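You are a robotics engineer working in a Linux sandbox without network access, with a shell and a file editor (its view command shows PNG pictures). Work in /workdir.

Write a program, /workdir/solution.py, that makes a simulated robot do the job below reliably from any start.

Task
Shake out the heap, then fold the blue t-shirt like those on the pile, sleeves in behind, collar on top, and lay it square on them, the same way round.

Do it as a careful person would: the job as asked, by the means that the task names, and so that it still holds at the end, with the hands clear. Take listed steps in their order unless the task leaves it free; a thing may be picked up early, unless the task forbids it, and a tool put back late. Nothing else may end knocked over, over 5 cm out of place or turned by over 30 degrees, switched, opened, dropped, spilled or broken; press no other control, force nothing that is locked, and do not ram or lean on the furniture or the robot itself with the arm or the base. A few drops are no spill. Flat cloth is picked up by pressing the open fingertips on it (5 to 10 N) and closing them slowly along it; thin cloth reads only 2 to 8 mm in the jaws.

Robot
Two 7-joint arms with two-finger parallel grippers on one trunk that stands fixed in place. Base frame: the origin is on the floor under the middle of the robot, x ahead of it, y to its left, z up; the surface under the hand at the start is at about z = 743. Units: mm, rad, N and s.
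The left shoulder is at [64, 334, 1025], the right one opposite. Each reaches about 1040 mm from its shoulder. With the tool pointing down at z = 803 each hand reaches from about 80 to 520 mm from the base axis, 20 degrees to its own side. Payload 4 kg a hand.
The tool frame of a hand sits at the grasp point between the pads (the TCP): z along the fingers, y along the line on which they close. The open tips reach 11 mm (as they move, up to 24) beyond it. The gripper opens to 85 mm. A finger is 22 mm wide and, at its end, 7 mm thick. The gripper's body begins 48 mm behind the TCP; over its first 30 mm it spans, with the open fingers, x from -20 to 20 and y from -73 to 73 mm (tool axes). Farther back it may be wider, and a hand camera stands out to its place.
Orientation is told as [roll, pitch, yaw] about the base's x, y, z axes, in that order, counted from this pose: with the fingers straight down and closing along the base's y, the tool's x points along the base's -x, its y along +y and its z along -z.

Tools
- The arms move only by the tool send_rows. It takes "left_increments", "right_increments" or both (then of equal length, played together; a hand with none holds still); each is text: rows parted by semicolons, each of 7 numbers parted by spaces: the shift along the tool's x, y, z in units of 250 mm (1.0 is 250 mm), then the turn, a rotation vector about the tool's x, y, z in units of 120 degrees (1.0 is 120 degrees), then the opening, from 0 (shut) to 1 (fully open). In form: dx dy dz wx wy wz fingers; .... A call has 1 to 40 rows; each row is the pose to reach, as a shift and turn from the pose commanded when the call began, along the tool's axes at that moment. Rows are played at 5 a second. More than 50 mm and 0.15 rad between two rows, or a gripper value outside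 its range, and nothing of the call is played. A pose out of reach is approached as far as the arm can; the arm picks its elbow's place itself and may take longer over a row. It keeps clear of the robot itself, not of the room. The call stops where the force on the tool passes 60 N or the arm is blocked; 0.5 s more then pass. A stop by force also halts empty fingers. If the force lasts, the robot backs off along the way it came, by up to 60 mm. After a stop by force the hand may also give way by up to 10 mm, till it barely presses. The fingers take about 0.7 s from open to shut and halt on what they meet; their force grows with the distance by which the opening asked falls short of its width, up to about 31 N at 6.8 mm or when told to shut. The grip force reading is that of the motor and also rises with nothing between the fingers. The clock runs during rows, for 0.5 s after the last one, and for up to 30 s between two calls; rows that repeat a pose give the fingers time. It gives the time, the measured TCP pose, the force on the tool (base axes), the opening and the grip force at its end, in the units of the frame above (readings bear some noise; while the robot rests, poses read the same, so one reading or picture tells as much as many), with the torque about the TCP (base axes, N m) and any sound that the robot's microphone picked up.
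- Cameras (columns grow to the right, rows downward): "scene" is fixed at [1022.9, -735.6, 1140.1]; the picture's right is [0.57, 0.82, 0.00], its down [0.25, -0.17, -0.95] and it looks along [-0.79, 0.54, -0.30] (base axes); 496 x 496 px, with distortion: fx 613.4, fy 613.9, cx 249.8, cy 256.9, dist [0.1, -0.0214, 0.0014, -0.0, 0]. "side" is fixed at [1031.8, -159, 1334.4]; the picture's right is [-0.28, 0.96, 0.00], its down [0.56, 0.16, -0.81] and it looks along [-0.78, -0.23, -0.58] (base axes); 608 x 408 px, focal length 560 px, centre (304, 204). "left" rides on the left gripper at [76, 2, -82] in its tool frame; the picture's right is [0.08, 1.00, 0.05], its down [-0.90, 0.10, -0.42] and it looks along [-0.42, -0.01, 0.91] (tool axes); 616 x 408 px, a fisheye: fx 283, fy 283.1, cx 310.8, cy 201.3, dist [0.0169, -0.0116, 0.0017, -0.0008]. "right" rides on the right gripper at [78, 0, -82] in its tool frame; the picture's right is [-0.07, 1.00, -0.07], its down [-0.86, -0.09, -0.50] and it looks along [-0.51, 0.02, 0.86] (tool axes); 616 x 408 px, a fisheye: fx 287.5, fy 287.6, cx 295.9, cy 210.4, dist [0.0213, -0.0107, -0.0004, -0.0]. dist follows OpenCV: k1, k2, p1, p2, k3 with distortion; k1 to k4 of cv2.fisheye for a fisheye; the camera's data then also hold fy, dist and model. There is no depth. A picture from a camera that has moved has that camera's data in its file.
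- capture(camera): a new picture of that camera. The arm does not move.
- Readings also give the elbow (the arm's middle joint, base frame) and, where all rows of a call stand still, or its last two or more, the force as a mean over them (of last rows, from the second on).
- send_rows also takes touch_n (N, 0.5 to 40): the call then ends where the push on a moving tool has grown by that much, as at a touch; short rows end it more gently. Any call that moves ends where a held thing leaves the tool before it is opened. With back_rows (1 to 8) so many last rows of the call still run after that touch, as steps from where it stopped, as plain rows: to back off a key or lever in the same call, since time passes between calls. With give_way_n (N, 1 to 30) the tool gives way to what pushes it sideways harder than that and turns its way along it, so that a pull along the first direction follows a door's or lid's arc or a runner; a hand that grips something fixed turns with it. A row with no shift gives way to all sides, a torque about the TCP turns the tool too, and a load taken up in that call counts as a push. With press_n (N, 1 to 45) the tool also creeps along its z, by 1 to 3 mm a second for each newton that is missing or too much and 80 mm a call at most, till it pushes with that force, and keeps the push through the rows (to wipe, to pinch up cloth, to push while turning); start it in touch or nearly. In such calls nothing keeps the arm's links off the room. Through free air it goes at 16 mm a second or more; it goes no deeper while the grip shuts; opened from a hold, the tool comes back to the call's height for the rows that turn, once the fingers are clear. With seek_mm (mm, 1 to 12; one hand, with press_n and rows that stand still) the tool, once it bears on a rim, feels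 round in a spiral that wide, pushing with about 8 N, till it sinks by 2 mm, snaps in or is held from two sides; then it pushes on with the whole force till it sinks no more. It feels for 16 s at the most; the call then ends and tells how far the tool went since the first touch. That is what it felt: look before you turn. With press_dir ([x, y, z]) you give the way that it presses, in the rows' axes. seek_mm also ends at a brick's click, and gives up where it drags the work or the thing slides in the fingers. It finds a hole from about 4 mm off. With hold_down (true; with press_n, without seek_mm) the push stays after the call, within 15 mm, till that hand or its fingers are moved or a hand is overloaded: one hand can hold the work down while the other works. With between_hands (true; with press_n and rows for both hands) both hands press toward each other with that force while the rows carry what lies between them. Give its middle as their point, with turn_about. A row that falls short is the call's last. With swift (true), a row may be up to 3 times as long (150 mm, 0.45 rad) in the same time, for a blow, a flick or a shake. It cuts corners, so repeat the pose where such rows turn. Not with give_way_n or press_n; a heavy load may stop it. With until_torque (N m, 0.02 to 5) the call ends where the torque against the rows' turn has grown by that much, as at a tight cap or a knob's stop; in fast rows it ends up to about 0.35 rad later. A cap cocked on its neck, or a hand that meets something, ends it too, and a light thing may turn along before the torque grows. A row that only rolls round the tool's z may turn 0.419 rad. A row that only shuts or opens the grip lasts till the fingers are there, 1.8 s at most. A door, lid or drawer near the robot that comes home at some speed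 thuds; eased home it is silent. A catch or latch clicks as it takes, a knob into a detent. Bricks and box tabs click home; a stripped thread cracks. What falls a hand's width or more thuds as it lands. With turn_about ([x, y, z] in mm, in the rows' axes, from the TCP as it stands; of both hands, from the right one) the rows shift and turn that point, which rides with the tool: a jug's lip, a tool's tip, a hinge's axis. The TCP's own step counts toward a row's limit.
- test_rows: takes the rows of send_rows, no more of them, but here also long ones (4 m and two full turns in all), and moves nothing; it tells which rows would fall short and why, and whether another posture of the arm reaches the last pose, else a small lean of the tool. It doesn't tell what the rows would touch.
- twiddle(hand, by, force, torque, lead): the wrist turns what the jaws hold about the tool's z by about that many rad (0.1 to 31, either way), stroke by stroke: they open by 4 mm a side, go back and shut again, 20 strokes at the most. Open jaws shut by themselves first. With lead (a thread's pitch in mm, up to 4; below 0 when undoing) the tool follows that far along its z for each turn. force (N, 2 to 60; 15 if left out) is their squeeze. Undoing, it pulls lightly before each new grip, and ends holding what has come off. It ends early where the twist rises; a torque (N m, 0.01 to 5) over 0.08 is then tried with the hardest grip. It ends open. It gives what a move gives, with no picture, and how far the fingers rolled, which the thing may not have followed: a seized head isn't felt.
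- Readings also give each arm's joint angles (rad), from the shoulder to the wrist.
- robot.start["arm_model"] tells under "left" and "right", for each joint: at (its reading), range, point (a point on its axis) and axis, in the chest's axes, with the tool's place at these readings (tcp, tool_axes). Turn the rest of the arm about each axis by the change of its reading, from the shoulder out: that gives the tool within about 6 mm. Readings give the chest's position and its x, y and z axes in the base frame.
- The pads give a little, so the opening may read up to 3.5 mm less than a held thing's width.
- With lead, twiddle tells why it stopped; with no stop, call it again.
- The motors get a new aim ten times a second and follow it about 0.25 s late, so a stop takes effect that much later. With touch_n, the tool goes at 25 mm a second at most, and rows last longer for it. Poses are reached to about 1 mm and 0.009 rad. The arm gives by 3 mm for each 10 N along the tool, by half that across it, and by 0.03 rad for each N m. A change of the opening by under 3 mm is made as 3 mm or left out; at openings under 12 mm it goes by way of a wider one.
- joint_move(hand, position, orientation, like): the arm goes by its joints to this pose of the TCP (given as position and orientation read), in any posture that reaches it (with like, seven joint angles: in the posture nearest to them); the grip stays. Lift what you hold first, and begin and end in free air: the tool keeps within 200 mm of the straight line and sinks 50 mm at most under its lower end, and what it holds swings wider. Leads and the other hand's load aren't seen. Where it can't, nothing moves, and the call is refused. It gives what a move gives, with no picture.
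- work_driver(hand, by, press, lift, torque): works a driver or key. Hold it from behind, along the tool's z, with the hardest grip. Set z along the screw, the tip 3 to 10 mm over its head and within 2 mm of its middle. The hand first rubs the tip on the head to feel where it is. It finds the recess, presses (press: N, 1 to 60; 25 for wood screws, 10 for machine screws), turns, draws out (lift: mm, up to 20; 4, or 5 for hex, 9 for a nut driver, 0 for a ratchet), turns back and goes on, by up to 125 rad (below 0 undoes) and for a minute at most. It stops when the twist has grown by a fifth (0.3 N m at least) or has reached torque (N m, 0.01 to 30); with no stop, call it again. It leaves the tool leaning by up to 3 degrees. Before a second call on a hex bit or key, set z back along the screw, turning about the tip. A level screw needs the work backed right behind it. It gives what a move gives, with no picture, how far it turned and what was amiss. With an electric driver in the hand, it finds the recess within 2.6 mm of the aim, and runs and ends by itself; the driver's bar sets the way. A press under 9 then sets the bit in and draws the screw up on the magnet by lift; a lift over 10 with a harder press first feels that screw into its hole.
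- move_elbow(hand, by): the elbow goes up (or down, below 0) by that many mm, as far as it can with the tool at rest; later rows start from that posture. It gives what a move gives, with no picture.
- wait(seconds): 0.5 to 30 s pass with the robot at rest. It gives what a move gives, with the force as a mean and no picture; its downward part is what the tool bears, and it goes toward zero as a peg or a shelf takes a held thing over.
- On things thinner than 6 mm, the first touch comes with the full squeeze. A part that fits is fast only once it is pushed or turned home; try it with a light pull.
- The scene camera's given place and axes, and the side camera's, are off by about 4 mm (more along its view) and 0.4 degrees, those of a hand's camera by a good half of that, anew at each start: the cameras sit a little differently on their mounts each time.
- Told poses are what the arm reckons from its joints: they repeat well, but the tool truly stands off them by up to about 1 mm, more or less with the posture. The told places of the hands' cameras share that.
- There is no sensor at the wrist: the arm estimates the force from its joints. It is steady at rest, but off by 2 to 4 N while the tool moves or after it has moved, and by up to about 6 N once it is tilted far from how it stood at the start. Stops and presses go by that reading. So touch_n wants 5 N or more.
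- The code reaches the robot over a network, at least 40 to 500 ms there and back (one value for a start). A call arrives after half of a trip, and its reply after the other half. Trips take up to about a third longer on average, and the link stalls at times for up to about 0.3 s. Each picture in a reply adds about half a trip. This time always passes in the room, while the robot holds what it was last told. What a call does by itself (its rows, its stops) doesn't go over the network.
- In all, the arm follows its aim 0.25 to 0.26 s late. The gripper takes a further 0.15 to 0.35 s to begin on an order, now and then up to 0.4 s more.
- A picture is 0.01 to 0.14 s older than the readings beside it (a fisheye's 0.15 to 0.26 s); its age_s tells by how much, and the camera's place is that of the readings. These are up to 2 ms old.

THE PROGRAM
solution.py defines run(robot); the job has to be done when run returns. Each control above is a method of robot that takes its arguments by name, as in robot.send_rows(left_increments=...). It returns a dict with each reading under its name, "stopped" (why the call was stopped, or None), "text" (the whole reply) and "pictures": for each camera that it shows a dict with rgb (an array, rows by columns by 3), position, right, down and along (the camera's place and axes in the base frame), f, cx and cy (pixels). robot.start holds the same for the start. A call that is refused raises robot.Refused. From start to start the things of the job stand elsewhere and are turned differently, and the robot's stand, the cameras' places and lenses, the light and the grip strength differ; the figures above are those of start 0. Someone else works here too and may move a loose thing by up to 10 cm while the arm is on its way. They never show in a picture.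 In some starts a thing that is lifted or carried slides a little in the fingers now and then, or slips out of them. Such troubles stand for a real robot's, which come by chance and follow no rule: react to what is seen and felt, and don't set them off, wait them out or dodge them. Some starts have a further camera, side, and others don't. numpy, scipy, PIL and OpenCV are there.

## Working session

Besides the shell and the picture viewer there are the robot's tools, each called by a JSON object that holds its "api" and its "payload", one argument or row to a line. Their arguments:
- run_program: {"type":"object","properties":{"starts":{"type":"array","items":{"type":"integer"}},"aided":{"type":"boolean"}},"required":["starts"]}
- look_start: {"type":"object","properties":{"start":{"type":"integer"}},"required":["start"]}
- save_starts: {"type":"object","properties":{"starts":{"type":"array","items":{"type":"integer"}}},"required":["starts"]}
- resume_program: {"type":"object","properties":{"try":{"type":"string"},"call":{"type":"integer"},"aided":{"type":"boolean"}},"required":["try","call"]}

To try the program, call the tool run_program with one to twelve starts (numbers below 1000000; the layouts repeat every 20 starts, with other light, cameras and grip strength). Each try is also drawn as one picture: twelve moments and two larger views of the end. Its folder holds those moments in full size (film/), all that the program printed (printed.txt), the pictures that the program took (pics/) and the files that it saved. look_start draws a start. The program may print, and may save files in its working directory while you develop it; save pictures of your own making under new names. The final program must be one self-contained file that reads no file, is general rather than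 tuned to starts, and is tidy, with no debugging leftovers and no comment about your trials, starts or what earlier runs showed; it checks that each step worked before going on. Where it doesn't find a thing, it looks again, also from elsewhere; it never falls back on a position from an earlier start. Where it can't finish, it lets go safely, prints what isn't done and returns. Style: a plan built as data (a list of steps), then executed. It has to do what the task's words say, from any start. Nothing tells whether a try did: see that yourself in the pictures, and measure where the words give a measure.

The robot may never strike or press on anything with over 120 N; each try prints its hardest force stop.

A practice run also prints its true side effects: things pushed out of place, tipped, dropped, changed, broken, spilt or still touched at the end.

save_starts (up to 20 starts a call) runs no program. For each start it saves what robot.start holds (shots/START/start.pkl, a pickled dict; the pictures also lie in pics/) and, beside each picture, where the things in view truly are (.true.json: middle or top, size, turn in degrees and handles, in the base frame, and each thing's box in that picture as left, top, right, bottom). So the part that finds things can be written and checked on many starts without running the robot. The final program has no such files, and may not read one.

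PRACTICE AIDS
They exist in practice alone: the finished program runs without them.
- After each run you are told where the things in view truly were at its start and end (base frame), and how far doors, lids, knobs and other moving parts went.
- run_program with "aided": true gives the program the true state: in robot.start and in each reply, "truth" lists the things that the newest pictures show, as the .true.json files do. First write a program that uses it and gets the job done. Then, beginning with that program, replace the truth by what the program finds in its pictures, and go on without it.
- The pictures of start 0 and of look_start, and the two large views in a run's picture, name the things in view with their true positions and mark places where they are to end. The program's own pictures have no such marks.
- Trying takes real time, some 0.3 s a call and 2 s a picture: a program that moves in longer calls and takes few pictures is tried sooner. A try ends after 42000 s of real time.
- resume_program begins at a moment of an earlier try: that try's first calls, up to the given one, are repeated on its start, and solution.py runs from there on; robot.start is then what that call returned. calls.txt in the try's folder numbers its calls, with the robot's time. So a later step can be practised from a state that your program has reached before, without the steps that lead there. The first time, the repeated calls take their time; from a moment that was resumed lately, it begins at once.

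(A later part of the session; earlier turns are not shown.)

```bash
cd /workdir && sed -n 520,1000p dev/main.py
```

```text
        cams = [dict(p.camera, tool=(p.tool.p, p.tool.axes), gap=p.tool.gap, truth=p.truth) for p in pictures]  # DEV
        pickle.dump((cams, self.table), open(f'{name}{self.count:02d}.pkl', 'wb'))  # DEV
        for t in pictures[-1].truth or []:  # DEV
            if t['name'] == 'blue t-shirt': note(' truth', name, self.count, [[int(v) for v in c] for c in t['own_corners'] + [t['neck']]], t['lies_open'], t['top_z'])  # DEV

    # Looking.

    def look(self, spot):
        """Takes a picture from above a spot, with the left hand out of the way."""
        arms = self.arms
        home = arms.shoulder['right'][:2]
        bearing = arms.bearing('right', np.array(spot))
        spot = home + heading(bearing) * np.clip(distance(spot, home) - 40, 340, 800)
        aside = arms.shoulder['left'][:2] + (400, -40)
        arms.move({'left': arms.reach('left', at(aside, self.table + 300), gap=OPEN),
                   'right': arms.reach('right', at(spot, self.table + 330), lean=heading(bearing) * 0.35, gap=OPEN)}, rest=1)
        return Picture(arms)

    def view_pile(self, spot, z):
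        """Measures the folded shirt on top near a spot; the shift of its motif between two views gives its height."""
        pictures = [self.look(spot), self.look(spot - np.array([0, 160]))]
        views = [find_folded(picture, z) for picture in pictures]
        self.last_views = pictures  # DEV
        if not all(views):
            return None
        a, b = ((motif - picture.eye[:2]) / (z - picture.eye[2]) for (_, motif), picture in zip(views, pictures))
        top = z + (views[1][1] - views[0][1]) @ (a - b) / ((a - b) @ (a - b))
        view = find_folded(pictures[0], top)
        if view: note('pile', view[0].origin, np.degrees(view[0].direction), view[0].width, view[0].length, top, np.array(view[0].local(view[1])))  # DEV
        return view and Pile(view[0], top, view[1])

    def check_pile(self):
        """Follows the pile if it has been moved, and tells whether its top is bare."""
        old = self.pile
        seen = self.view_pile(old.box.origin, old.top)
        if seen and distance(seen.box.origin, old.box.origin) > 30:
            seen = self.view_pile(seen.box.origin, old.top)
        bare = bool(seen) and max(abs(seen.top - old.top), abs(seen.box.width - old.box.width),
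                                  abs(seen.box.length - old.box.length)) < 10
        if bare:
            self.pile = seen
        return bare

    def survey(self, expected, height=6.0):
        """Looks at the shirt until all of its outline has been seen from well above."""
        spots = [expected, *SEARCH_SPOTS]
        allowed = self.table_edge.local(MAP)[1] > -30
        off_board = (self.pile.box.beyond(MAP) > BOARD_RIM + 14) & (self.table_edge.local(MAP)[1] > 10)
        views, shirt = [], None
        pictures = []  # DEV
        while spots and len(views) < 9:
            picture = self.look(spots.pop(0))
            views.append(picture.flatten(self.table + height, self.pile))
            pictures.append(picture)  # DEV
            colour, steep = mosaic(views)
            motif = ndimage.binary_dilation(is_motif(colour) & off_board, iterations=2)
            found = patches(ndimage.binary_fill_holes(is_blue(colour) | motif) & allowed, 3000)
            if found:
                shirt = Shirt(found[0], colour)
                outline = shirt.outline[self.pile.box.beyond(shirt.outline) > BOARD_RIM]
                quality = ndimage.minimum_filter(steep, 7)[to_cell(outline)]
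                spots = []
                if len(outline) and quality.min() < 0.88:
                    worst = outline[np.argmin(quality)]
                    spots = [worst + unit(shirt.centre - worst) * 70]
        self.keep('map', pictures)  # DEV
        if not shirt:
            raise Setback('the shirt is not on the table')
        self.shirt = shirt
        return shirt

    def feel(self, spot, highest, lowest):
        """The height of what lies under a spot."""
        def station(z):
            return {'right': self.arms.reach('right', at(spot, z))}
        self.arms.move(station(highest + 60), station(highest), rest=2)
        if not self.arms.move(station(lowest), step=4, touch_n=6):
            raise Setback('no surface was felt')
        height = self.arms.pose['right'].tips[2] - 0.3
        self.arms.move(station(height + 100))
        return height

    # Taking hold and laying down.

    def clear_of_pile(self, pose):
        ring = np.arange(12) * np.pi / 6
        x, y, z = pose.axes.T
        hull = np.vstack([pose.p - back * z + np.outer(np.cos(ring) * deep, x) + np.outer(np.sin(ring) * (wide + share * pose.gap), y)
                          for back, deep, wide, share in HAND_SECTIONS])
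        away = self.pile.box.beyond(hull[:, :2])
        return not np.any((away < 20) & (hull[:, 2] < self.pile.top + 9) | (away < BOARD_RIM + 2) & (hull[:, 2] < self.table + 12))

    def grasp_pose(self, hand, spot, closing, gap, slack=1.57, swing=0.0, splay=0.0):
        """Both fingertips on the table, closing within slack of a direction, with room to swing the wrist later."""
        bearing = self.arms.bearing(hand, spot)
        middle = bearing - np.clip(swing / 2, -0.6, 0.6)
        options = []
        for off in np.linspace(-slack, slack, 17):
            for turn in {centre + wrap(angle(closing) + np.pi / 2 + off - centre, np.pi) for centre in (bearing, middle)}:
                for tilt in np.arange(splay, 1.1, 0.04):
                    pose = Pose(np.zeros(3), heading(turn) * tilt, turn, gap)
                    pose = pose.shifted(at(spot, self.table) - pose.tips)
                    if self.arms.reaches(hand, pose):
                        if self.clear_of_pile(pose):
                            sideways = tilt * np.sin(turn - bearing)
                            wound = max(0, abs(turn + swing - bearing) - 2.0)
                            options.append((off ** 2 + tilt ** 2 + 6 * sideways ** 2 + 2 * wound ** 2, pose))
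                        break
        if not options:
            raise Setback('the cloth cannot be reached')
        return min(options, key=lambda option: option[0])[1]

    def pair_poses(self, left, right):
        """Poses of both hands for two grips."""
        facing = facing_of(left[0], right[0])
        if abs(facing - 0.2) > 1.92 or distance(left[0], right[0]) < 160:
            raise Setback('the hands would be in each other\'s way')
        poses = {hand: self.grasp_pose(hand, *grip, swing=FACING - facing) for hand, grip in zip(HANDS, (left, right))}
        if not self.arms.can_move(raised(poses, 70), poses):
            raise Setback('the arms would be in each other\'s way')
        note('pair', left[0], right[0], np.degrees(facing), *[f'({np.linalg.norm(q.lean):.2f} {q.turn:.2f})' for q in poses.values()])  # DEV
        return poses

    def room_for(self, outline, length):
        """A frame, at the left hand's grip, in which an outline lies on free table and in that hand's reach."""
        axes = Frame((0, 0), FACING)
        grid = np.meshgrid(np.arange(NEAREST_X, 600, 5), self.pile.box.origin[1] - np.arange(100, 600, 5))
        spots = np.stack(grid, -1).reshape(-1, 2)
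        cloth = spots[:, None] + outline @ np.array([axes.left, axes.ahead])
        room = np.minimum(self.pile.box.beyond(cloth) - BOARD_RIM, self.table_edge.local(cloth)[1] - 8).min(1)
        reach = np.maximum(*(distance(spots + axes.ahead * s, self.arms.shoulder['left'][:2]) for s in (0, length)))
        best = np.argmin((reach / 900) ** 12 + 0.5 * np.exp(-room / 20))
        note('room', spots[best], reach[best], room[best])  # DEV
        return Frame(spots[best], FACING)

    def shake(self):
        poses = {hand: self.arms.pose[hand] for hand in self.arms.gripping}
        self.arms.play({hand: [pose.shifted(UP * -depth) for depth in (120, 0, 120, 0, 120, 0, 90, 90)]
                        for hand, pose in poses.items()}, swift=True)

    def trail(self):
        """Lifts and shakes what the right hand holds, and draws it out on the table, its lowest end to the left."""
        arms = self.arms
        track = self.room_for(resample(np.array([(60, -90), (60, 90), (-420, 90), (-420, -90)]), 20), 0)

        def station(u, height, tilt):
            spot = track.place(u, 0)
            return {'right': arms.reach('right', at(spot, self.table + height), lean=heading(arms.bearing('right', spot)) * tilt)}
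        held = arms.pose['right']
        arms.move({'right': arms.reach('right', at(held.tips, max(held.tips[2], self.table + 200)), held.turn)}, station(-60, 640, 0.9))
        self.shake()
        arms.move(station(0, 480, 0.7), station(-440, 30, 0.1))
        arms.let_go('right')
        self.spreads = 0
        self.survey(track.place(-250, 0))

    def lay_out(self, poses, hold=None):
        """Lifts the shirt with both hands, pulls it taut, shakes it and lays it down toward the robot."""
        arms = self.arms
        outline = hanging_outline(hold or HOLDS[1])
        length = outline[:, 1].max()
        track = self.room_for(outline, length - 25)
        arms.pinch(poses)
        pair = Pair(arms)

        def station(v, height, gap=0.0):
            return pair.at(track.place(-pair.width / 2, v), self.table + height, FACING, gap=gap)
        uncrossed = Frame(arms.pose['left'].tips[:2], min(pair.facing, 0.9))
        if pair.width > 340:
            length = min(length, 340)
        arms.move(pair.at(uncrossed.place(-pair.width / 2, 0), self.table + 170, uncrossed.direction), station(length - 160, length + 160))
        if hold and hold[0][1] == hold[1][1] == SHOULDER[1]:
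            pair.width = max(pair.width, 2 * SHOULDER[0]) + 6
        else:
            pair.width = min(pair.width + 160, 520)
            arms.move({'right': station(length - 160, length + 160)['right']}, step=8, touch_n=5)
            pair.width = distance(*(arms.pose[hand].tips for hand in HANDS)) - 14
        note('width', pair.width)  # DEV
        arms.move(station(length - 160, length + 160))
        self.shake()
        self.snap('scene')  # DEV
        arms.move(*[station(length + 15, length + 55)] * 3, station(185, 185), station(40, 24), station(0, 10))
        arms.release(station(0, 10, 36), station(-8, 40, 36), station(-8, 100, 36))
        self.check_pile()
        self.survey(track.place(-pair.width / 2, length / 2))
        return track.origin

    def take_corner(self):
        """Pinches, with the right hand, the corner of the shirt that stands out farthest."""
        shirt = self.shirt
        for corner in sorted(shirt.corners(), key=lambda c: -distance(c, shirt.centre)):
            if self.table_edge.local(corner)[1] > 15:
                try:
                    pose = self.grasp_pose('right', *shirt.corner_grip(corner))
                except Setback:
                    continue
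                return self.arms.pinch({'right': pose})
        inner = shirt.points[np.argmin(distance(shirt.points, shirt.centre))]
        return self.arms.pinch({'right': self.grasp_pose('right', inner, (0, 1), 60.0)})

    def take_off_pile(self):
        spot = self.pile.box.origin
        height = self.feel(spot, self.pile.top + 70, self.table - 5)
        self.arms.pinch({'right': self.arms.reach('right', at(spot, height), gap=50.0)})

    def put_down(self):
        """Lays down whatever is still held and lifts the hands clear."""
        arms = self.arms
        arms.gripping = ()
        held = [hand for hand in HANDS if arms.holds(hand)]
        for hand in HANDS:
            if hand not in held[-1:]:
                arms.let_go(hand)
                aside = arms.shoulder[hand][:2] + ((400, -40) if hand == 'left' else (350, -450))
                arms.move({hand: arms.reach(hand, at(aside, self.table + 300), gap=OPEN)})
        if 'right' in held:
            arms.gripping = ('right',)
            self.trail()
        elif held:
            track = self.room_for(hanging_outline(HOLDS[1]), 380)
            arms.move(*({'left': arms.reach('left', at(track.place(-20, v), self.table + height))} for v, height in ((330, 480), (60, 30))))
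            arms.let_go('left')

    # Choosing how to spread the shirt.

    def lies_ready(self, fit):
        """Whether the shirt is flat on its front, the collar near and both sleeves out."""
        shirt = self.shirt
        up = unit(fit.matrix[1])
        self.body = Frame(np.array([0, 400, 1]) @ fit.matrix - up * 400, angle(up))
        u, _ = self.body.local(shirt.points)
        note('fit', self.count, fit.misfit, shirt.openness, shirt.face_up, np.degrees(angle(-up)), u.min(), u.max(), np.linalg.norm(fit.matrix[:2], axis=1) * 100)  # DEV
        return (fit.misfit < 4.5 and shirt.openness > 0.9 and not shirt.face_up
                and abs(wrap(angle(-up) - FACING)) < 0.25 and min(-u.min(), u.max()) > 210)

    def candidate_grips(self, fit, last_grip, used):
        """Pairs of grips, the most promising first, each with its hold if the pattern is recognised."""
        shirt = self.shirt
        if fit.misfit < 10 and shirt.openness > 0.73:
            for hold in HOLDS:
                if used[-1] == hold and (hold != HOLDS[0] or used[-2] == hold):
                    continue
                try:
                    yield [shirt.pattern_grip(fit, point) for point in hold], hold
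                except Setback:
                    continue
        if self.spreads > 4:
            return
        corners = [c for c in shirt.corners() if self.table_edge.local(c)[1] > 10]
        pairs = [sorted(pair, key=lambda c: distance(c, last_grip)) for pair in combinations(corners, 2)]
        if self.spreads == 0:
            pairs = sorted((p for p in pairs if distance(*p) > 280), key=lambda p: -distance(*p))
        elif self.spreads == 3:
            pairs.sort(key=lambda p: -(p[0] + p[1]) @ heading(FACING))
        else:
            pairs.sort(key=lambda p: 2 * distance(p[0], last_grip) + abs(distance(*p) - 290) + 100 * abs(wrap(angle(p[1] - p[0]) - FACING)))
        for pair in pairs[:4]:
            for ends in (pair, pair[::-1]):
                yield [shirt.corner_grip(corner) for corner in ends], None

    # Folding.

    def fold_over(self, grip, start, end, outward, height):
        """Pinches the cloth with the right hand, draws it flat to start and lays it over to end."""
        arms = self.arms
        arms.pinch({'right': self.grasp_pose('right', *grip, slack=0.5)})
        held = arms.pose['right']
        radius = distance(start, end) / 2
        swing = -1.7 * wrap(held.turn + np.pi / 2 - angle(outward), np.pi)
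        way = []
        for t in np.linspace(0, 1, max(5, int(radius / 16)) + 1):
            spot = start + (end - start) * (1 - np.cos(np.pi * t)) / 2
            z = self.table + 0.5 * radius * np.sin(np.pi * t) + 12 + t * (height - 12)
            way.append({'right': arms.reach('right', at(spot, z), held.turn + swing * t, held.lean + outward * 0.5 * t)})
        arms.move(*way)
        opened = arms.pose['right']._replace(gap=40.0)
        arms.release({'right': opened}, {'right': opened.shifted(at(outward * -20, 70))})
        self.survey(self.body.place(0, 215))

    def narrow_pair(self, spots, closing, gap):
        """Poses for both hands close together, the left one leaning away from the right."""
        spots = sorted(spots, key=lambda spot: -spot[1])
        return {hand: self.grasp_pose(hand, spot, closing, gap, slack=0.2, splay=splay)
                for hand, spot, splay in zip(HANDS, spots, (0.45, 0.0))}

    def stroke(self, start, length):
        """Smooths the top layer of the stacked shirt toward its collar with the shut fingers of both hands."""
        box = self.pile.box

        def station(v, height):
            return {hand: self.arms.reach(hand, at(box.place(u, v), self.pile.top + height), box.direction - np.pi / 2, box.left * lean)
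                    for hand, u, lean in zip(HANDS, (72, -72), (-0.5, 0.0))}
        self.arms.move(station(start - 10, 140), station(start - 10, 50))
        self.arms.move(station(start, 13), station(start + length, 10), step=15)
        self.arms.move(station(start + length + 15, 40), station(start + length + 15, 130))

    # The steps of the plan.

    def look_around(self):
        pictures = []
        for spot in SEARCH_SPOTS:
            pictures.append(self.look(spot))
            view = len(pictures) > 2 and find_folded(pictures[-1], self.table + 40)
            rough = view and self.view_pile(view[0].origin, self.table + 40)
            self.pile = rough and self.view_pile(rough.box.origin, rough.top)
            if self.pile:
                break
        else:
            raise Setback('no pile of folded shirts was found')
        self.keep('all', pictures + self.last_views)  # DEV
        colour, steep = mosaic([picture.flatten(self.table) for picture in pictures])
        cloth = is_blue(colour) & WORK_AREA
        self.table_edge = find_table_edge(colour, steep) or Frame((MAP_X[cloth].min() - 40, 0), 0.0)
        bare = (ndimage.distance_transform_edt(~cloth & (steep > 0.7)) * CELL > 100) & (self.table_edge.local(MAP)[1] > 80)
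        if not bare.any():
            raise Setback('there is no free place on the table')
        spots = MAP[bare]
        self.table = self.feel(spots[np.argmin(distance(spots, SEARCH_SPOTS[1]))], NOMINAL_TABLE + 30, NOMINAL_TABLE - 40)
        note('table', self.table, self.table_edge.origin, self.table_edge.direction)  # DEV

    def shake_out(self):
        bare = self.check_pile()
        try:
            self.survey(SEARCH_SPOTS[1], height=12)
            self.take_corner()
        except Setback:
            if bare or self.arms.gripping:
                raise
            self.take_off_pile()
        self.trail()

    def spread(self):
        last_grip, used = self.arms.shoulder['left'][:2], [None]
        for _ in range(12):
            fit = self.shirt.fit()
            if self.lies_ready(fit):
                return
            if _ >= 7: break  # DEV
            for grips, hold in self.candidate_grips(fit, last_grip, used):
                try:
                    poses = self.pair_poses(*grips)
                except Setback:
                    continue
                note('HOLD', hold and HOLDS.index(hold), self.spreads)  # DEV
                last_grip = self.lay_out(poses, hold)
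                self.spreads = 1 if hold else self.spreads + 1
                used.append(hold)
                break
            else:
                note('HOLD trail')  # DEV
                self.take_corner()
                self.trail()
                last_grip = self.arms.shoulder['left'][:2]
        raise Setback('the shirt does not come to lie flat')

    def fold_side(self, side, height):
        body, half = self.body, self.pile.box.width / 2 + 4
        outward = body.left * side
        cloth = self.shirt.points
        corner = cloth[np.argmax(cloth @ (outward - body.ahead * 0.1))]
        sleeve = unit(corner - body.place(side * SEAM[0], SEAM[1]))
        cuff = self.shirt.edge_point(corner + across(sleeve) * side * 22, sleeve)
        self.fold_over((cuff - sleeve * 23, sleeve, 30.0), body.place(side * 208, 328),
                       body.place(side * (2 * half - 200), 332), outward, height)
        stations = np.arange(30, 391, 40)
        note('side', side, self.shirt.half_widths(body, side, stations))  # DEV
        for _ in range(2):
            u, v = body.local(self.shirt.points)
            corner = np.argmax(np.where(v < 80, side * u - 0.3 * v, -np.inf))
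            over = side * u[corner] - half
            if over < 5:
                break
            spot = body.place(u[corner], v[corner] + 20)
            self.fold_over((spot - outward * 3, outward, 34.0), spot - outward * 18, spot - outward * (2 * over + 12), outward, 16)
            note('hem', over, self.shirt.half_widths(body, side, stations))  # DEV
        over = self.shirt.half_widths(body, side, stations) - half
        if over.max() > 16 or over[stations > 200].min() < -20:
            raise Setback('a side is not folded straight')

    def fold_hem(self):
        arms, body, shirt = self.arms, self.body, self.shirt
        left, right = (shirt.half_widths(body, side, (50, 230, 300, 375)) for side in (1, -1))
        middle = (left - right) / 2
        apart = np.clip((left[0] + right[0]) / 2 - 16, 64, 72)
        spots = [shirt.edge_point(body.place(middle[0] + side * apart, 10), -body.ahead) + body.ahead * 23 for side in (1, -1)]
        self.collar = np.mean([shirt.edge_point(body.place(middle[1:].mean() + u, 405), body.ahead) for u in (-25, 25)], axis=0)
        arms.pinch(self.narrow_pair(spots, body.ahead, 32.0))
        pair = Pair(arms)
        start, end, facing = pair.centre + body.ahead * 16, self.collar - body.ahead * 70, angle(-body.ahead)
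        arms.move(*(pair.at(start + (end - start) * (1 - np.cos(np.pi * t)) / 2 + (pair.centre - start) * (1 - t) ** 3,
                            self.table + 0.4 * distance(start, end) * np.sin(np.pi * t) + 35 * t,
                            pair.facing + wrap(facing - pair.facing) * t) for t in np.linspace(0.1, 1, 10)))
        arms.release(pair.at(end, self.table + 35, facing, gap=40), pair.at(end + body.ahead * 10, self.table + 100, facing, gap=40))
        packet = Box(self.survey(body.place(0, 320), height=14).outline, body.direction)
        note('packet', np.array(body.local(packet.origin)), np.degrees(wrap(packet.direction - body.direction)), packet.width, packet.length, np.array(body.local(self.collar)))  # DEV
        if abs(packet.width - self.pile.box.width) > 25 or abs(packet.length - self.pile.box.length) > 28:
            raise Setback('the folded shirt is not the size of the others')

    def stack(self):
        arms, body = self.arms, self.body
        self.check_pile()
        box, top = self.pile.box, self.pile.top
        u, v = body.local(self.shirt.points)
        grip = body.local(self.collar)[1] - 29
        hang = grip - 27 - np.percentile(v, 1)
        poses = self.narrow_pair([body.place(u.mean() + side * 70, grip) for side in (1, -1)], body.ahead, 54.0)
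        arms.pinch({hand: arms.reach(hand, q.tips, q.turn, q.lean - body.ahead * 0.08, q.gap) for hand, q in poses.items()},
                   toward=-body.ahead)
        pair = Pair(arms)
        fold = -(v.max() - np.percentile(v, 1)) / 2 - 20
        note('stack', hang, fold)  # DEV

        def station(ahead, height, pitch=0.0, gap=0.0):
            return pair.at(box.place(0, fold + ahead), top + height, box.direction, pitch, gap)
        arms.move(pair.at(pair.centre - body.ahead * 50, self.table + 90, pair.facing),
                  pair.at(pair.centre - body.ahead * 130, self.table + hang + 100, pair.facing),
                  station(10, hang + 45), step=30, rest=5)
        self.snap('scene')  # DEV
        arms.move(station(14, hang - 3), station(hang, 35, -0.3), step=20)
        arms.release(station(hang, 31, -0.3, 30), station(hang + 60, 37, -0.3, 30), station(hang + 60, 130, -0.3, 30), step=25)

    def square(self):
        box = self.pile.box
        wanted = box.local(self.pile.motif)[1] + 2
        for strokes_left in (3, 2, 1, 0):
            seen = self.view_pile(box.origin, self.pile.top + 40)
            self.keep('top', self.last_views); self.snap('side', 'scene')  # DEV
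            if not seen or seen.top < self.pile.top + 12:
                raise Setback('the shirt does not lie on the pile')
            u, v = box.local(seen.motif)
            note('motif', u, v, wanted, np.array(box.local(seen.box.origin)), np.degrees(wrap(seen.box.direction - box.direction, np.pi / 2)))  # DEV
            if wanted - v < 9 or not strokes_left:
                break
            self.stroke(v + 65, min(wanted - v, 45) + 5)
        if max(abs(u), abs(v - wanted)) > 22:
            raise Setback('the shirt does not lie square on the pile')


def hanging_outline(hold):
    """The outline that a shirt laid out from a hold will have, counted from the left hand's grip."""
    outline = resample(PATTERN, 15)
    if HEM[1] in (hold[0][1], hold[1][1]):
        outline[:, 0] = np.clip(outline[:, 0], -185, 185)
    u, v = Frame(hold[0], angle(np.subtract(*hold)) - np.pi / 2).local(outline)
    return np.column_stack([u + (0 if hold[0][1] == SHOULDER[1] else 15), v * np.sign(v.mean()) - 22])


# What is to be done, by which action with which arguments, and to which step a setback leads back.
Step = namedtuple('Step', 'what action arguments back_to')
PLAN = [
    Step('find the pile and the table', Job.look_around, (), 0),
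    Step('shake out the heap', Job.shake_out, (), 1),
    Step('spread the shirt on its front', Job.spread, (), 1),
    Step('fold in the first sleeve', Job.fold_side, (-1, 17), 1),
    Step('fold in the second sleeve', Job.fold_side, (1, 25), 1),
    Step('fold the hem up to the collar', Job.fold_hem, (), 1),
    Step('turn the shirt over onto the pile', Job.stack, (), 1),
    Step('smooth it and see that it lies square', Job.square, (), 1),
]
MOST_SETBACKS = 8
MOST_SETBACKS = 3  # DEV


def run(robot):
    job = Job(robot)
    index = setbacks = 0
    while index < len(PLAN):
        step = PLAN[index]
        note('STEP', step.what)  # DEV
        try:
            step.action(job, *step.arguments)
            index += 1
        except (Setback, robot.Refused) as trouble:
            print(f'Could not {step.what}: {trouble}.')
            note('SETBACK', trouble); job.snap('scene', 'side')  # DEV
            if 'straight' in str(trouble) or 'size' in str(trouble): index += 1; continue  # DEV
            if index > 2 or 'lie flat' in str(trouble): setbacks = 99  # DEV
            for _ in range(3):
                try:
                    job.put_down()
                    break
```

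```bash
cd /workdir && sed -n 1000,1010p dev/main.py; ls; ls runs 2>/dev/null | head -80; cat dev/sum.sh; cat dev/t4.py; cat dev/mk.sh; cat dev/sub.py; cat dev/mont.py
```

```text
                    break
                except (Setback, robot.Refused) as more:
                    print(f'While letting go: {more}.')
            setbacks += 1
            if setbacks >= MOST_SETBACKS:
                print('Not done: ' + '; '.join(rest.what for rest in PLAN[index:]) + '.')
                return
            index = step.back_to
    print('The shirt lies folded on the pile.')
__pycache__
dev
pics
runs
shots
solution.py
start0
002_start1
004_start0
005_start0
005_start1
005_start2
006_start0
006_start1
006_start11
006_start13
006_start19
006_start2
006_start3
006_start4
006_start5
006_start6
006_start7
006_start8
007_start11
008_start0
009_start0
010_start11
011_start11
012_start11
013_start11
014_start11
015_start11
016_start20
016_start21
016_start22
016_start23
016_start24
016_start25
016_start26
016_start28
016_start30
016_start31
016_start33
016_start36
for d in /workdir/runs/$1*; do echo "== ${d##*/} $(grep -o ' R[0-9]* ' $d/log.txt | tail -1)"; grep -E '^(fit|HOLD|width|SETBACK|pair)' $d/log.txt | awk '/^fit/{printf "\n #%s m%.1f a%s %s",$2,$3,$4,substr($5,1,1)} /^pair/{sub(/.*\] /,""); f=$1} /^HOLD/{printf " >%s/%s f%d",$2,$3,f} /^width/{printf " w%d",$2} /^SETBACK/{printf " !%s",$NF}' | tr -d '\n' | sed 's/None//g'; echo; done
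import sys,pickle; sys.path.insert(0,'/workdir/dev')
import base
from base import *
from mont import mont
X0,Y0=base.MAP_X,base.MAP_Y
def fine(f,r=270):
    cams,table=pickle.load(open(f,'rb'))[:2]
    t=[t for t in cams[-1]['truth'] if t['name']=='blue t-shirt'][0]
    C=np.array(t['corners'])[:,:2]; cx,cy=(C.min(0)+C.max(0))/2
    base.MAP_X,base.MAP_Y=np.meshgrid(np.arange(cx+r,cx-r,-1.),np.arange(cy+r,cy-r,-1.),indexing='ij')
    fl=[flatten(c,table+6) for c in cams]
    k=np.argmax([s*st for _,s,st in fl],0)
    im=np.choose(k[...,None],[f[0] for f in fl])
    im=np.clip(im*(150/np.percentile(im[...,1],60)),0,255).astype('u1')[...,::-1].copy()
    for nm,c in zip('HhsSN',t['own_corners']+[t['neck']]):
        q=(int(cy+r-c[1]),int(cx+r-c[0])); cv2.circle(im,q,2,(0,0,255),-1); cv2.putText(im,nm,q,0,0.7,(0,0,255),2)
    cv2.putText(im,f[5:-4].replace('start',''),(3,16),0,0.6,(0,0,200),1)
    return im
if __name__=='__main__':
    w=int(sys.argv[2]); mont([fine(f) for f in sys.argv[3:]],'/workdir/dev/o.png',int(sys.argv[1]),w,w)
cd /workdir
if [ "$1" = final ]; then grep -v '# DEV$' dev/main.py | cat -s > /tmp/s.py; grep -v '# DEV$' dev/main.py > solution.py; else cat dev/main.py $1 > solution.py; fi
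python3 -m py_compile solution.py
def sub(*pairs,f='/workdir/dev/main.py'):
    s=open(f).read()
    for a,b in zip(pairs[::2],pairs[1::2]):
        assert s.count(a)==1,(s.count(a),a)
        s=s.replace(a,b)
    open(f,'w').write(s)
import sys, cv2, numpy as np, glob, os
def mont(files, out, cols=3, w=616, h=408):
    ims=[]
    for f in files:
        im=cv2.imread(f) if isinstance(f,str) else f
        s=min(w/im.shape[1],h/im.shape[0]); im=cv2.resize(im,None,fx=s,fy=s,interpolation=cv2.INTER_AREA if s<1 else cv2.INTER_CUBIC)[:h,:w]
        c=np.zeros((h,w,3),np.uint8); c[:im.shape[0],:im.shape[1]]=im
        if isinstance(f,str): cv2.putText(c,os.path.basename(f)[:-4],(3,14),0,0.5,(0,0,255),1)
        ims.append(c)
    while len(ims)%cols: ims.append(ims[0]*0)
    cv2.imwrite(out,np.vstack([np.hstack(ims[i:i+cols]) for i in range(0,len(ims),cols)]))
if __name__=='__main__':
    cols,w,h=map(int,sys.argv[1:4]); mont(sys.argv[4:],'dev/o.png',cols,w,h)
```

```bash
cd /workdir && sh dev/sum.sh 016 | cut -c1-400 | head -130
```

```text
== 016_start20  R17 
 !short !short !short
== 016_start21  R3106 
 #3 m21.9 a0.38 F >/0 f25 w422 #4 m21.5 a0.54 T >/1 f55 w348 #5 m6.0 a0.89 F >3/2 f39 w372 #6 m9.9 a0.78 T >1/1 f-62 w220 #7 m11.6 a0.74 T >/1 f-46 w294 #8 m13.6 a0.82 T >/2 f-47 w192 #9 m14.4 a0.75 T >/3 f-42 w499 #10 m19.1 a0.59 F !flat
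== 016_start22  R3176 
 #3 m23.5 a0.33 T >/0 f31 w498 #4 m18.7 a0.58 T >/1 f76 w249 #5 m17.0 a0.61 T >/2 f-74 w362 #6 m17.1 a0.63 T >/3 f26 w320 #7 m15.0 a0.77 F >/4 f-66 w316 #8 m9.5 a0.84 F >0/5 f5 w250 #9 m6.2 a0.91 F >0/1 f29 w250 #10 m6.0 a0.94 F !flat
== 016_start23  R3527 
 #3 m22.4 a0.27 F >/0 f29 w360 #4 m20.2 a0.47 F >/1 f85 w271 #5 m10.7 a0.76 T >/2 f-48 w278 #6 m9.8 a0.80 T >2/3 f15 w332 #7 m14.8 a0.65 F >/1 f91 w307 #8 m12.8 a0.73 F >/2 f70 w329 #9 m9.6 a0.82 F >0/3 f-78 w250 #10 m6.8 a0.90 F !flat
== 016_start24  R5685 
 #3 m22.5 a0.32 F >/0 f9 w411 #4 m19.5 a0.62 T >/1 f-82 w305 #5 m10.0 a0.83 T >/2 f-52 w330 #6 m9.2 a0.85 T >2/3 f22 w401 #7 m9.8 a0.77 F >0/1 f-74 w250 #8 m9.1 a0.76 F >0/1 f37 !short #10 m19.5 a0.47 F >/0 f22 w506 #11 m22.0 a0.62 T >/1 f29 w489 #12 m18.9 a0.67 T >/2 f29 w506 #13 m18.5 a0.72 T >/3 f72 !short #15 m26.0 a0.44 T >trail/ f72 #16 m27.8 a0.40 T >/0 f33 w506 #17 m22.0 a0.65 T >/1 f94 w3
== 016_start25  R16 
 !short !short !short
== 016_start26  R15 
 !short !short !short
== 016_start28  R2366 
 #3 m20.3 a0.38 T >/0 f46 !short #5 m23.1 a0.40 F >/0 f15 w457 #6 m22.4 a0.44 T >/1 f75 !short #8 m24.6 a0.40 T >/0 f20 w479 #9 m22.2 a0.45 T >/1 f72 !short
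== 016_start30  R3803 
 #3 m20.9 a0.39 F >/0 f30 !fingers #6 m23.5 a0.37 T >/0 f25 w490 #7 m21.4 a0.51 T >/1 f76 w227 #8 m16.4 a0.55 T >/2 f-68 w356 #9 m17.3 a0.65 T >/3 f3 w261 #10 m14.9 a0.75 F >/4 f116 w260 #11 m13.8 a0.71 T >trail/ f116 #12 m22.6 a0.37 F >/0 f20 w506 #13 m21.2 a0.65 T !flat
== 016_start31  R2742 
 #3 m23.2 a0.36 T >/0 f29 w489 #4 m18.3 a0.61 T >/1 f80 !short #6 m21.4 a0.38 F >/0 f18 w506 #7 m20.2 a0.59 F >/1 f55 !short #9 m18.4 a0.43 F >/0 f30 w502 #10 m22.6 a0.67 T >/1 f101 !short
== 016_start33  R3219 
 #3 m21.6 a0.38 F >/0 f16 !fingers #6 m20.3 a0.41 F >/0 f40 w455 #7 m21.3 a0.47 F >/1 f36 w431 #8 m24.7 a0.38 T >/2 f60 !short #10 m22.5 a0.36 F >/0 f36 w445 #11 m22.1 a0.45 F >/1 f45 !short
== 016_start36  R4823 
 #3 m22.5 a0.33 T >/0 f31 w455 #4 m22.0 a0.55 T >/1 f78 w292 #5 m9.9 a0.79 T >0/2 f32 w252 #6 m12.8 a0.77 F >/1 f35 w506 #7 m10.6 a0.73 F >/2 f111 !fingers #10 m19.0 a0.33 F >/0 f36 w482 #11 m15.6 a0.57 F >/1 f86 w189 #12 m18.5 a0.51 F >/2 f-47 w210 #13 m18.0 a0.52 F >/3 f118 w279 #14 m12.2 a0.72 F >/4 f-58 w356 #15 m13.3 a0.83 T >trail/ f-58 #16 m21.1 a0.37 F >/0 f16 w504 #17 m23.6 a0.61 T !flat
```

```bash
cd /workdir && python3 dev/t4.py 6 320 runs/016_start22/map0[5-9].pkl runs/016_start22/map10.pkl runs/016_start23/map0[5-9].pkl runs/016_start23/map10.pkl runs/016_start24/map0[3-8].pkl runs/016_start21/map0[4-9].pkl
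```

```text
(no output)
```

View /workdir/dev/o.png

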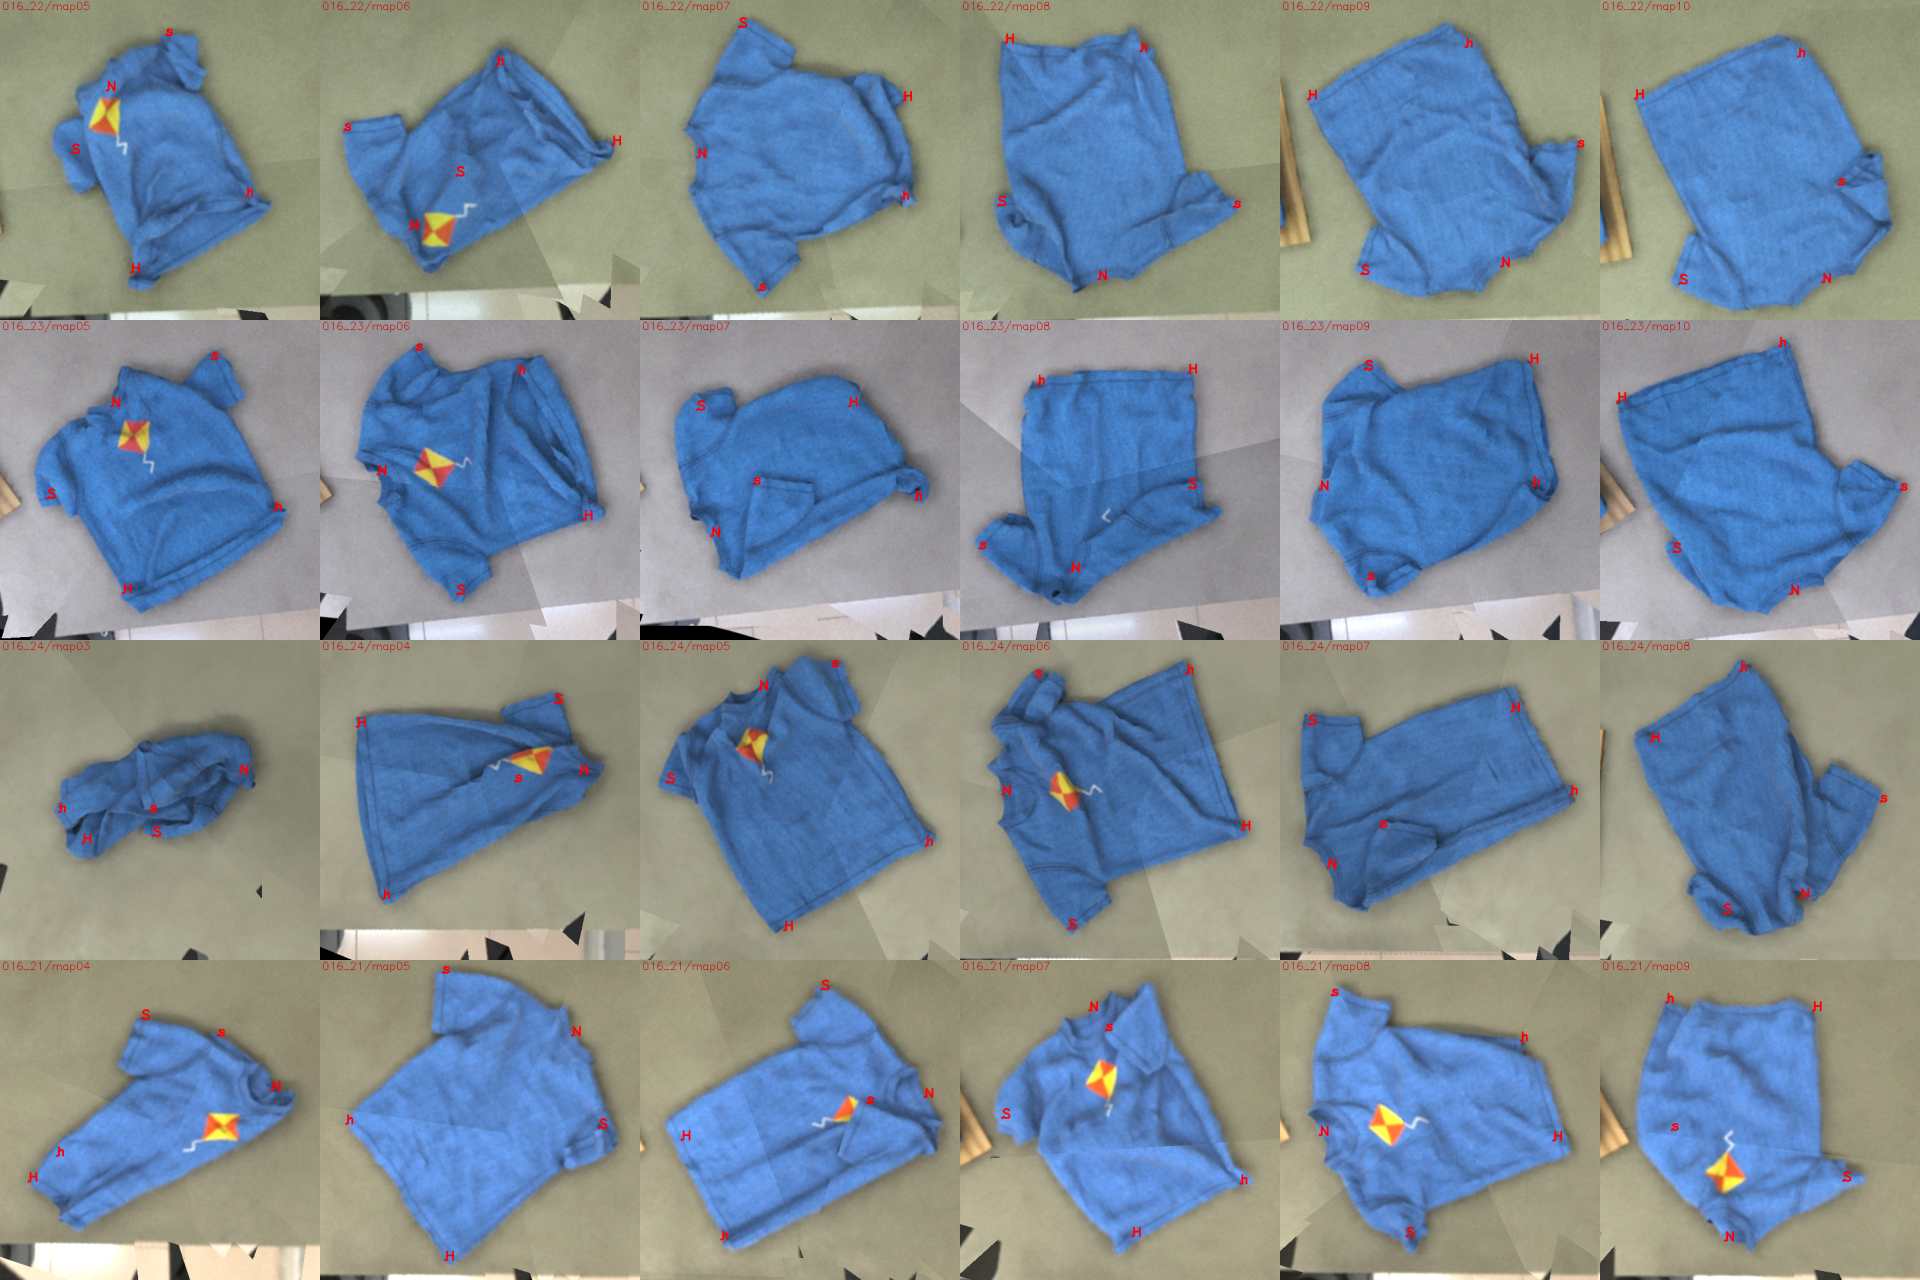

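```bash
cd /workdir && ls runs/00[789]*/*.pkl runs/01[0-5]*/*.pkl | tr '\n' ' '; ls runs/006*/*.pkl | wc -l; python3 dev/t4.py 6 320 runs/007*/map*.pkl runs/010*/map*.pkl runs/011*/map*.pkl runs/012*/map*.pkl runs/013*/map*.pkl runs/014*/map*.pkl
```

```text
runs/007_start11/map01.pkl runs/007_start11/map02.pkl runs/008_start0/map01.pkl runs/008_start0/map02.pkl runs/010_start11/map01.pkl runs/010_start11/map02.pkl runs/010_start11/map03.pkl runs/010_start11/map04.pkl runs/010_start11/map05.pkl runs/010_start11/map06.pkl runs/011_start11/map01.pkl runs/011_start11/map02.pkl runs/011_start11/map03.pkl runs/011_start11/map04.pkl runs/011_start11/map05.pkl runs/011_start11/map06.pkl runs/011_start11/map07.pkl runs/012_start11/map01.pkl runs/012_start11/map02.pkl runs/012_start11/map03.pkl runs/012_start11/map04.pkl runs/012_start11/map05.pkl runs/012_start11/map06.pkl runs/012_start11/map07.pkl runs/012_start11/map08.pkl runs/013_start11/map01.pkl runs/013_start11/map02.pkl runs/013_start11/map03.pkl runs/013_start11/map04.pkl runs/014_start11/map01.pkl runs/014_start11/map02.pkl runs/014_start11/map03.pkl runs/014_start11/map04.pkl runs/014_start11/map05.pkl runs/014_start11/map06.pkl runs/015_start11/map01.pkl runs/015_start11/map02.pkl runs/015_start11/map03.pkl runs/015_start11/map04.pkl 60
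```

View /workdir/dev/o.png

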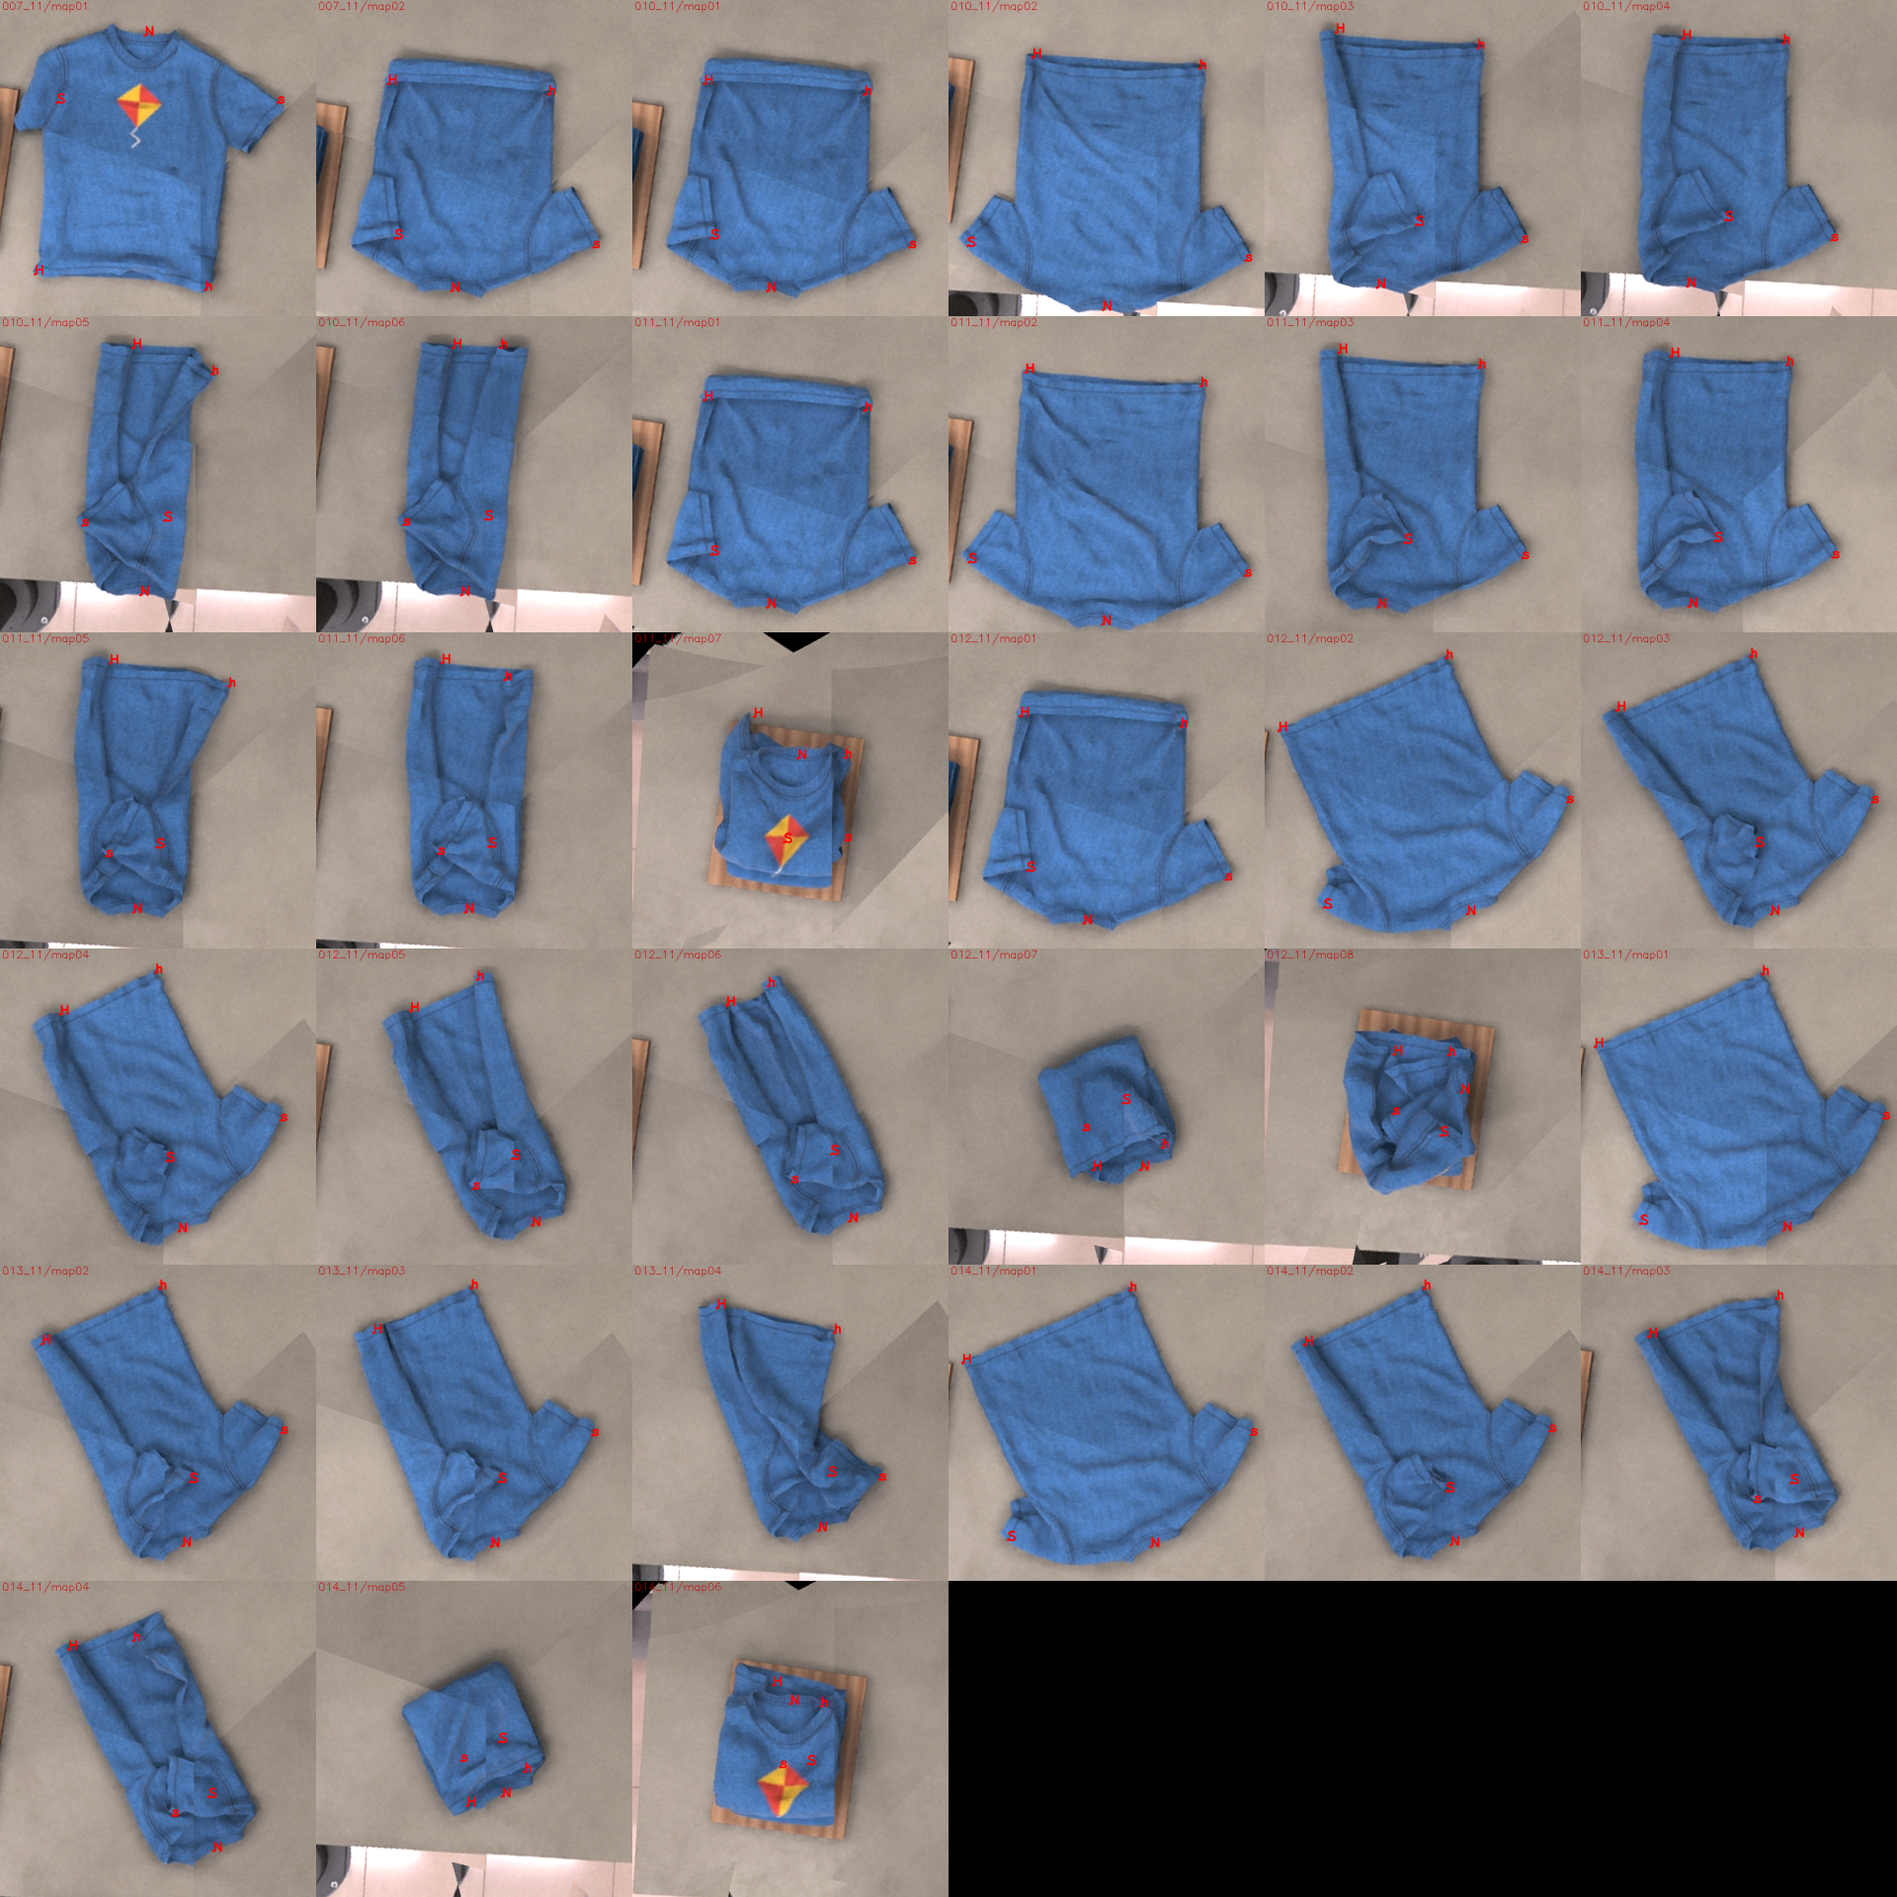

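```bash
cd /workdir && ls dev; ls runs/011_start11; grep -n "def lay\|def spread\|def shake\|def relay\|def hang" dev/*.py; 
```

```text
base.py
crop.py
data.py
e1.py
e10.py
e2.py
e3.py
e4.py
e5.py
e6.py
e7.py
e8.py
e9.py
fake.py
fit.py
fold.py
geo.py
job.py
lg.sh
main.py
maps.py
mk.sh
mont.py
o.png
ov0.png
ov1.png
overview.py
real.py
sub.py
sum.sh
t1.py
t2.py
t3.py
t4.py
t5.py
t6.py
uv.py
vs.py
zoom.py
calls.txt
film
film.png
log.txt
map01.pkl
map01.png
map02.pkl
map02.png
map03.pkl
map03.png
map04.pkl
map04.png
map05.pkl
map05.png
map06.pkl
map06.png
map07.pkl
map07.png
pics
printed.txt
solution.py
dev/e10.py:71:def lay_shoulders(j, A, neck, facing):
dev/e8.py:68:def lay_shoulders(j, A, neck, facing):
dev/e9.py:71:def lay_shoulders(j, A, neck, facing):
dev/fold.py:31:def lay_away(j, qs):
dev/fold.py:81:def lay_toward(j, qs, end):
dev/job.py:95:    def spread(self, qs):
dev/main.py:655:    def shake(self):
dev/main.py:676:    def lay_out(self, poses, hold=None):
dev/main.py:840:    def shake_out(self):
dev/main.py:851:    def spread(self):
dev/main.py:958:def hanging_outline(hold):
```

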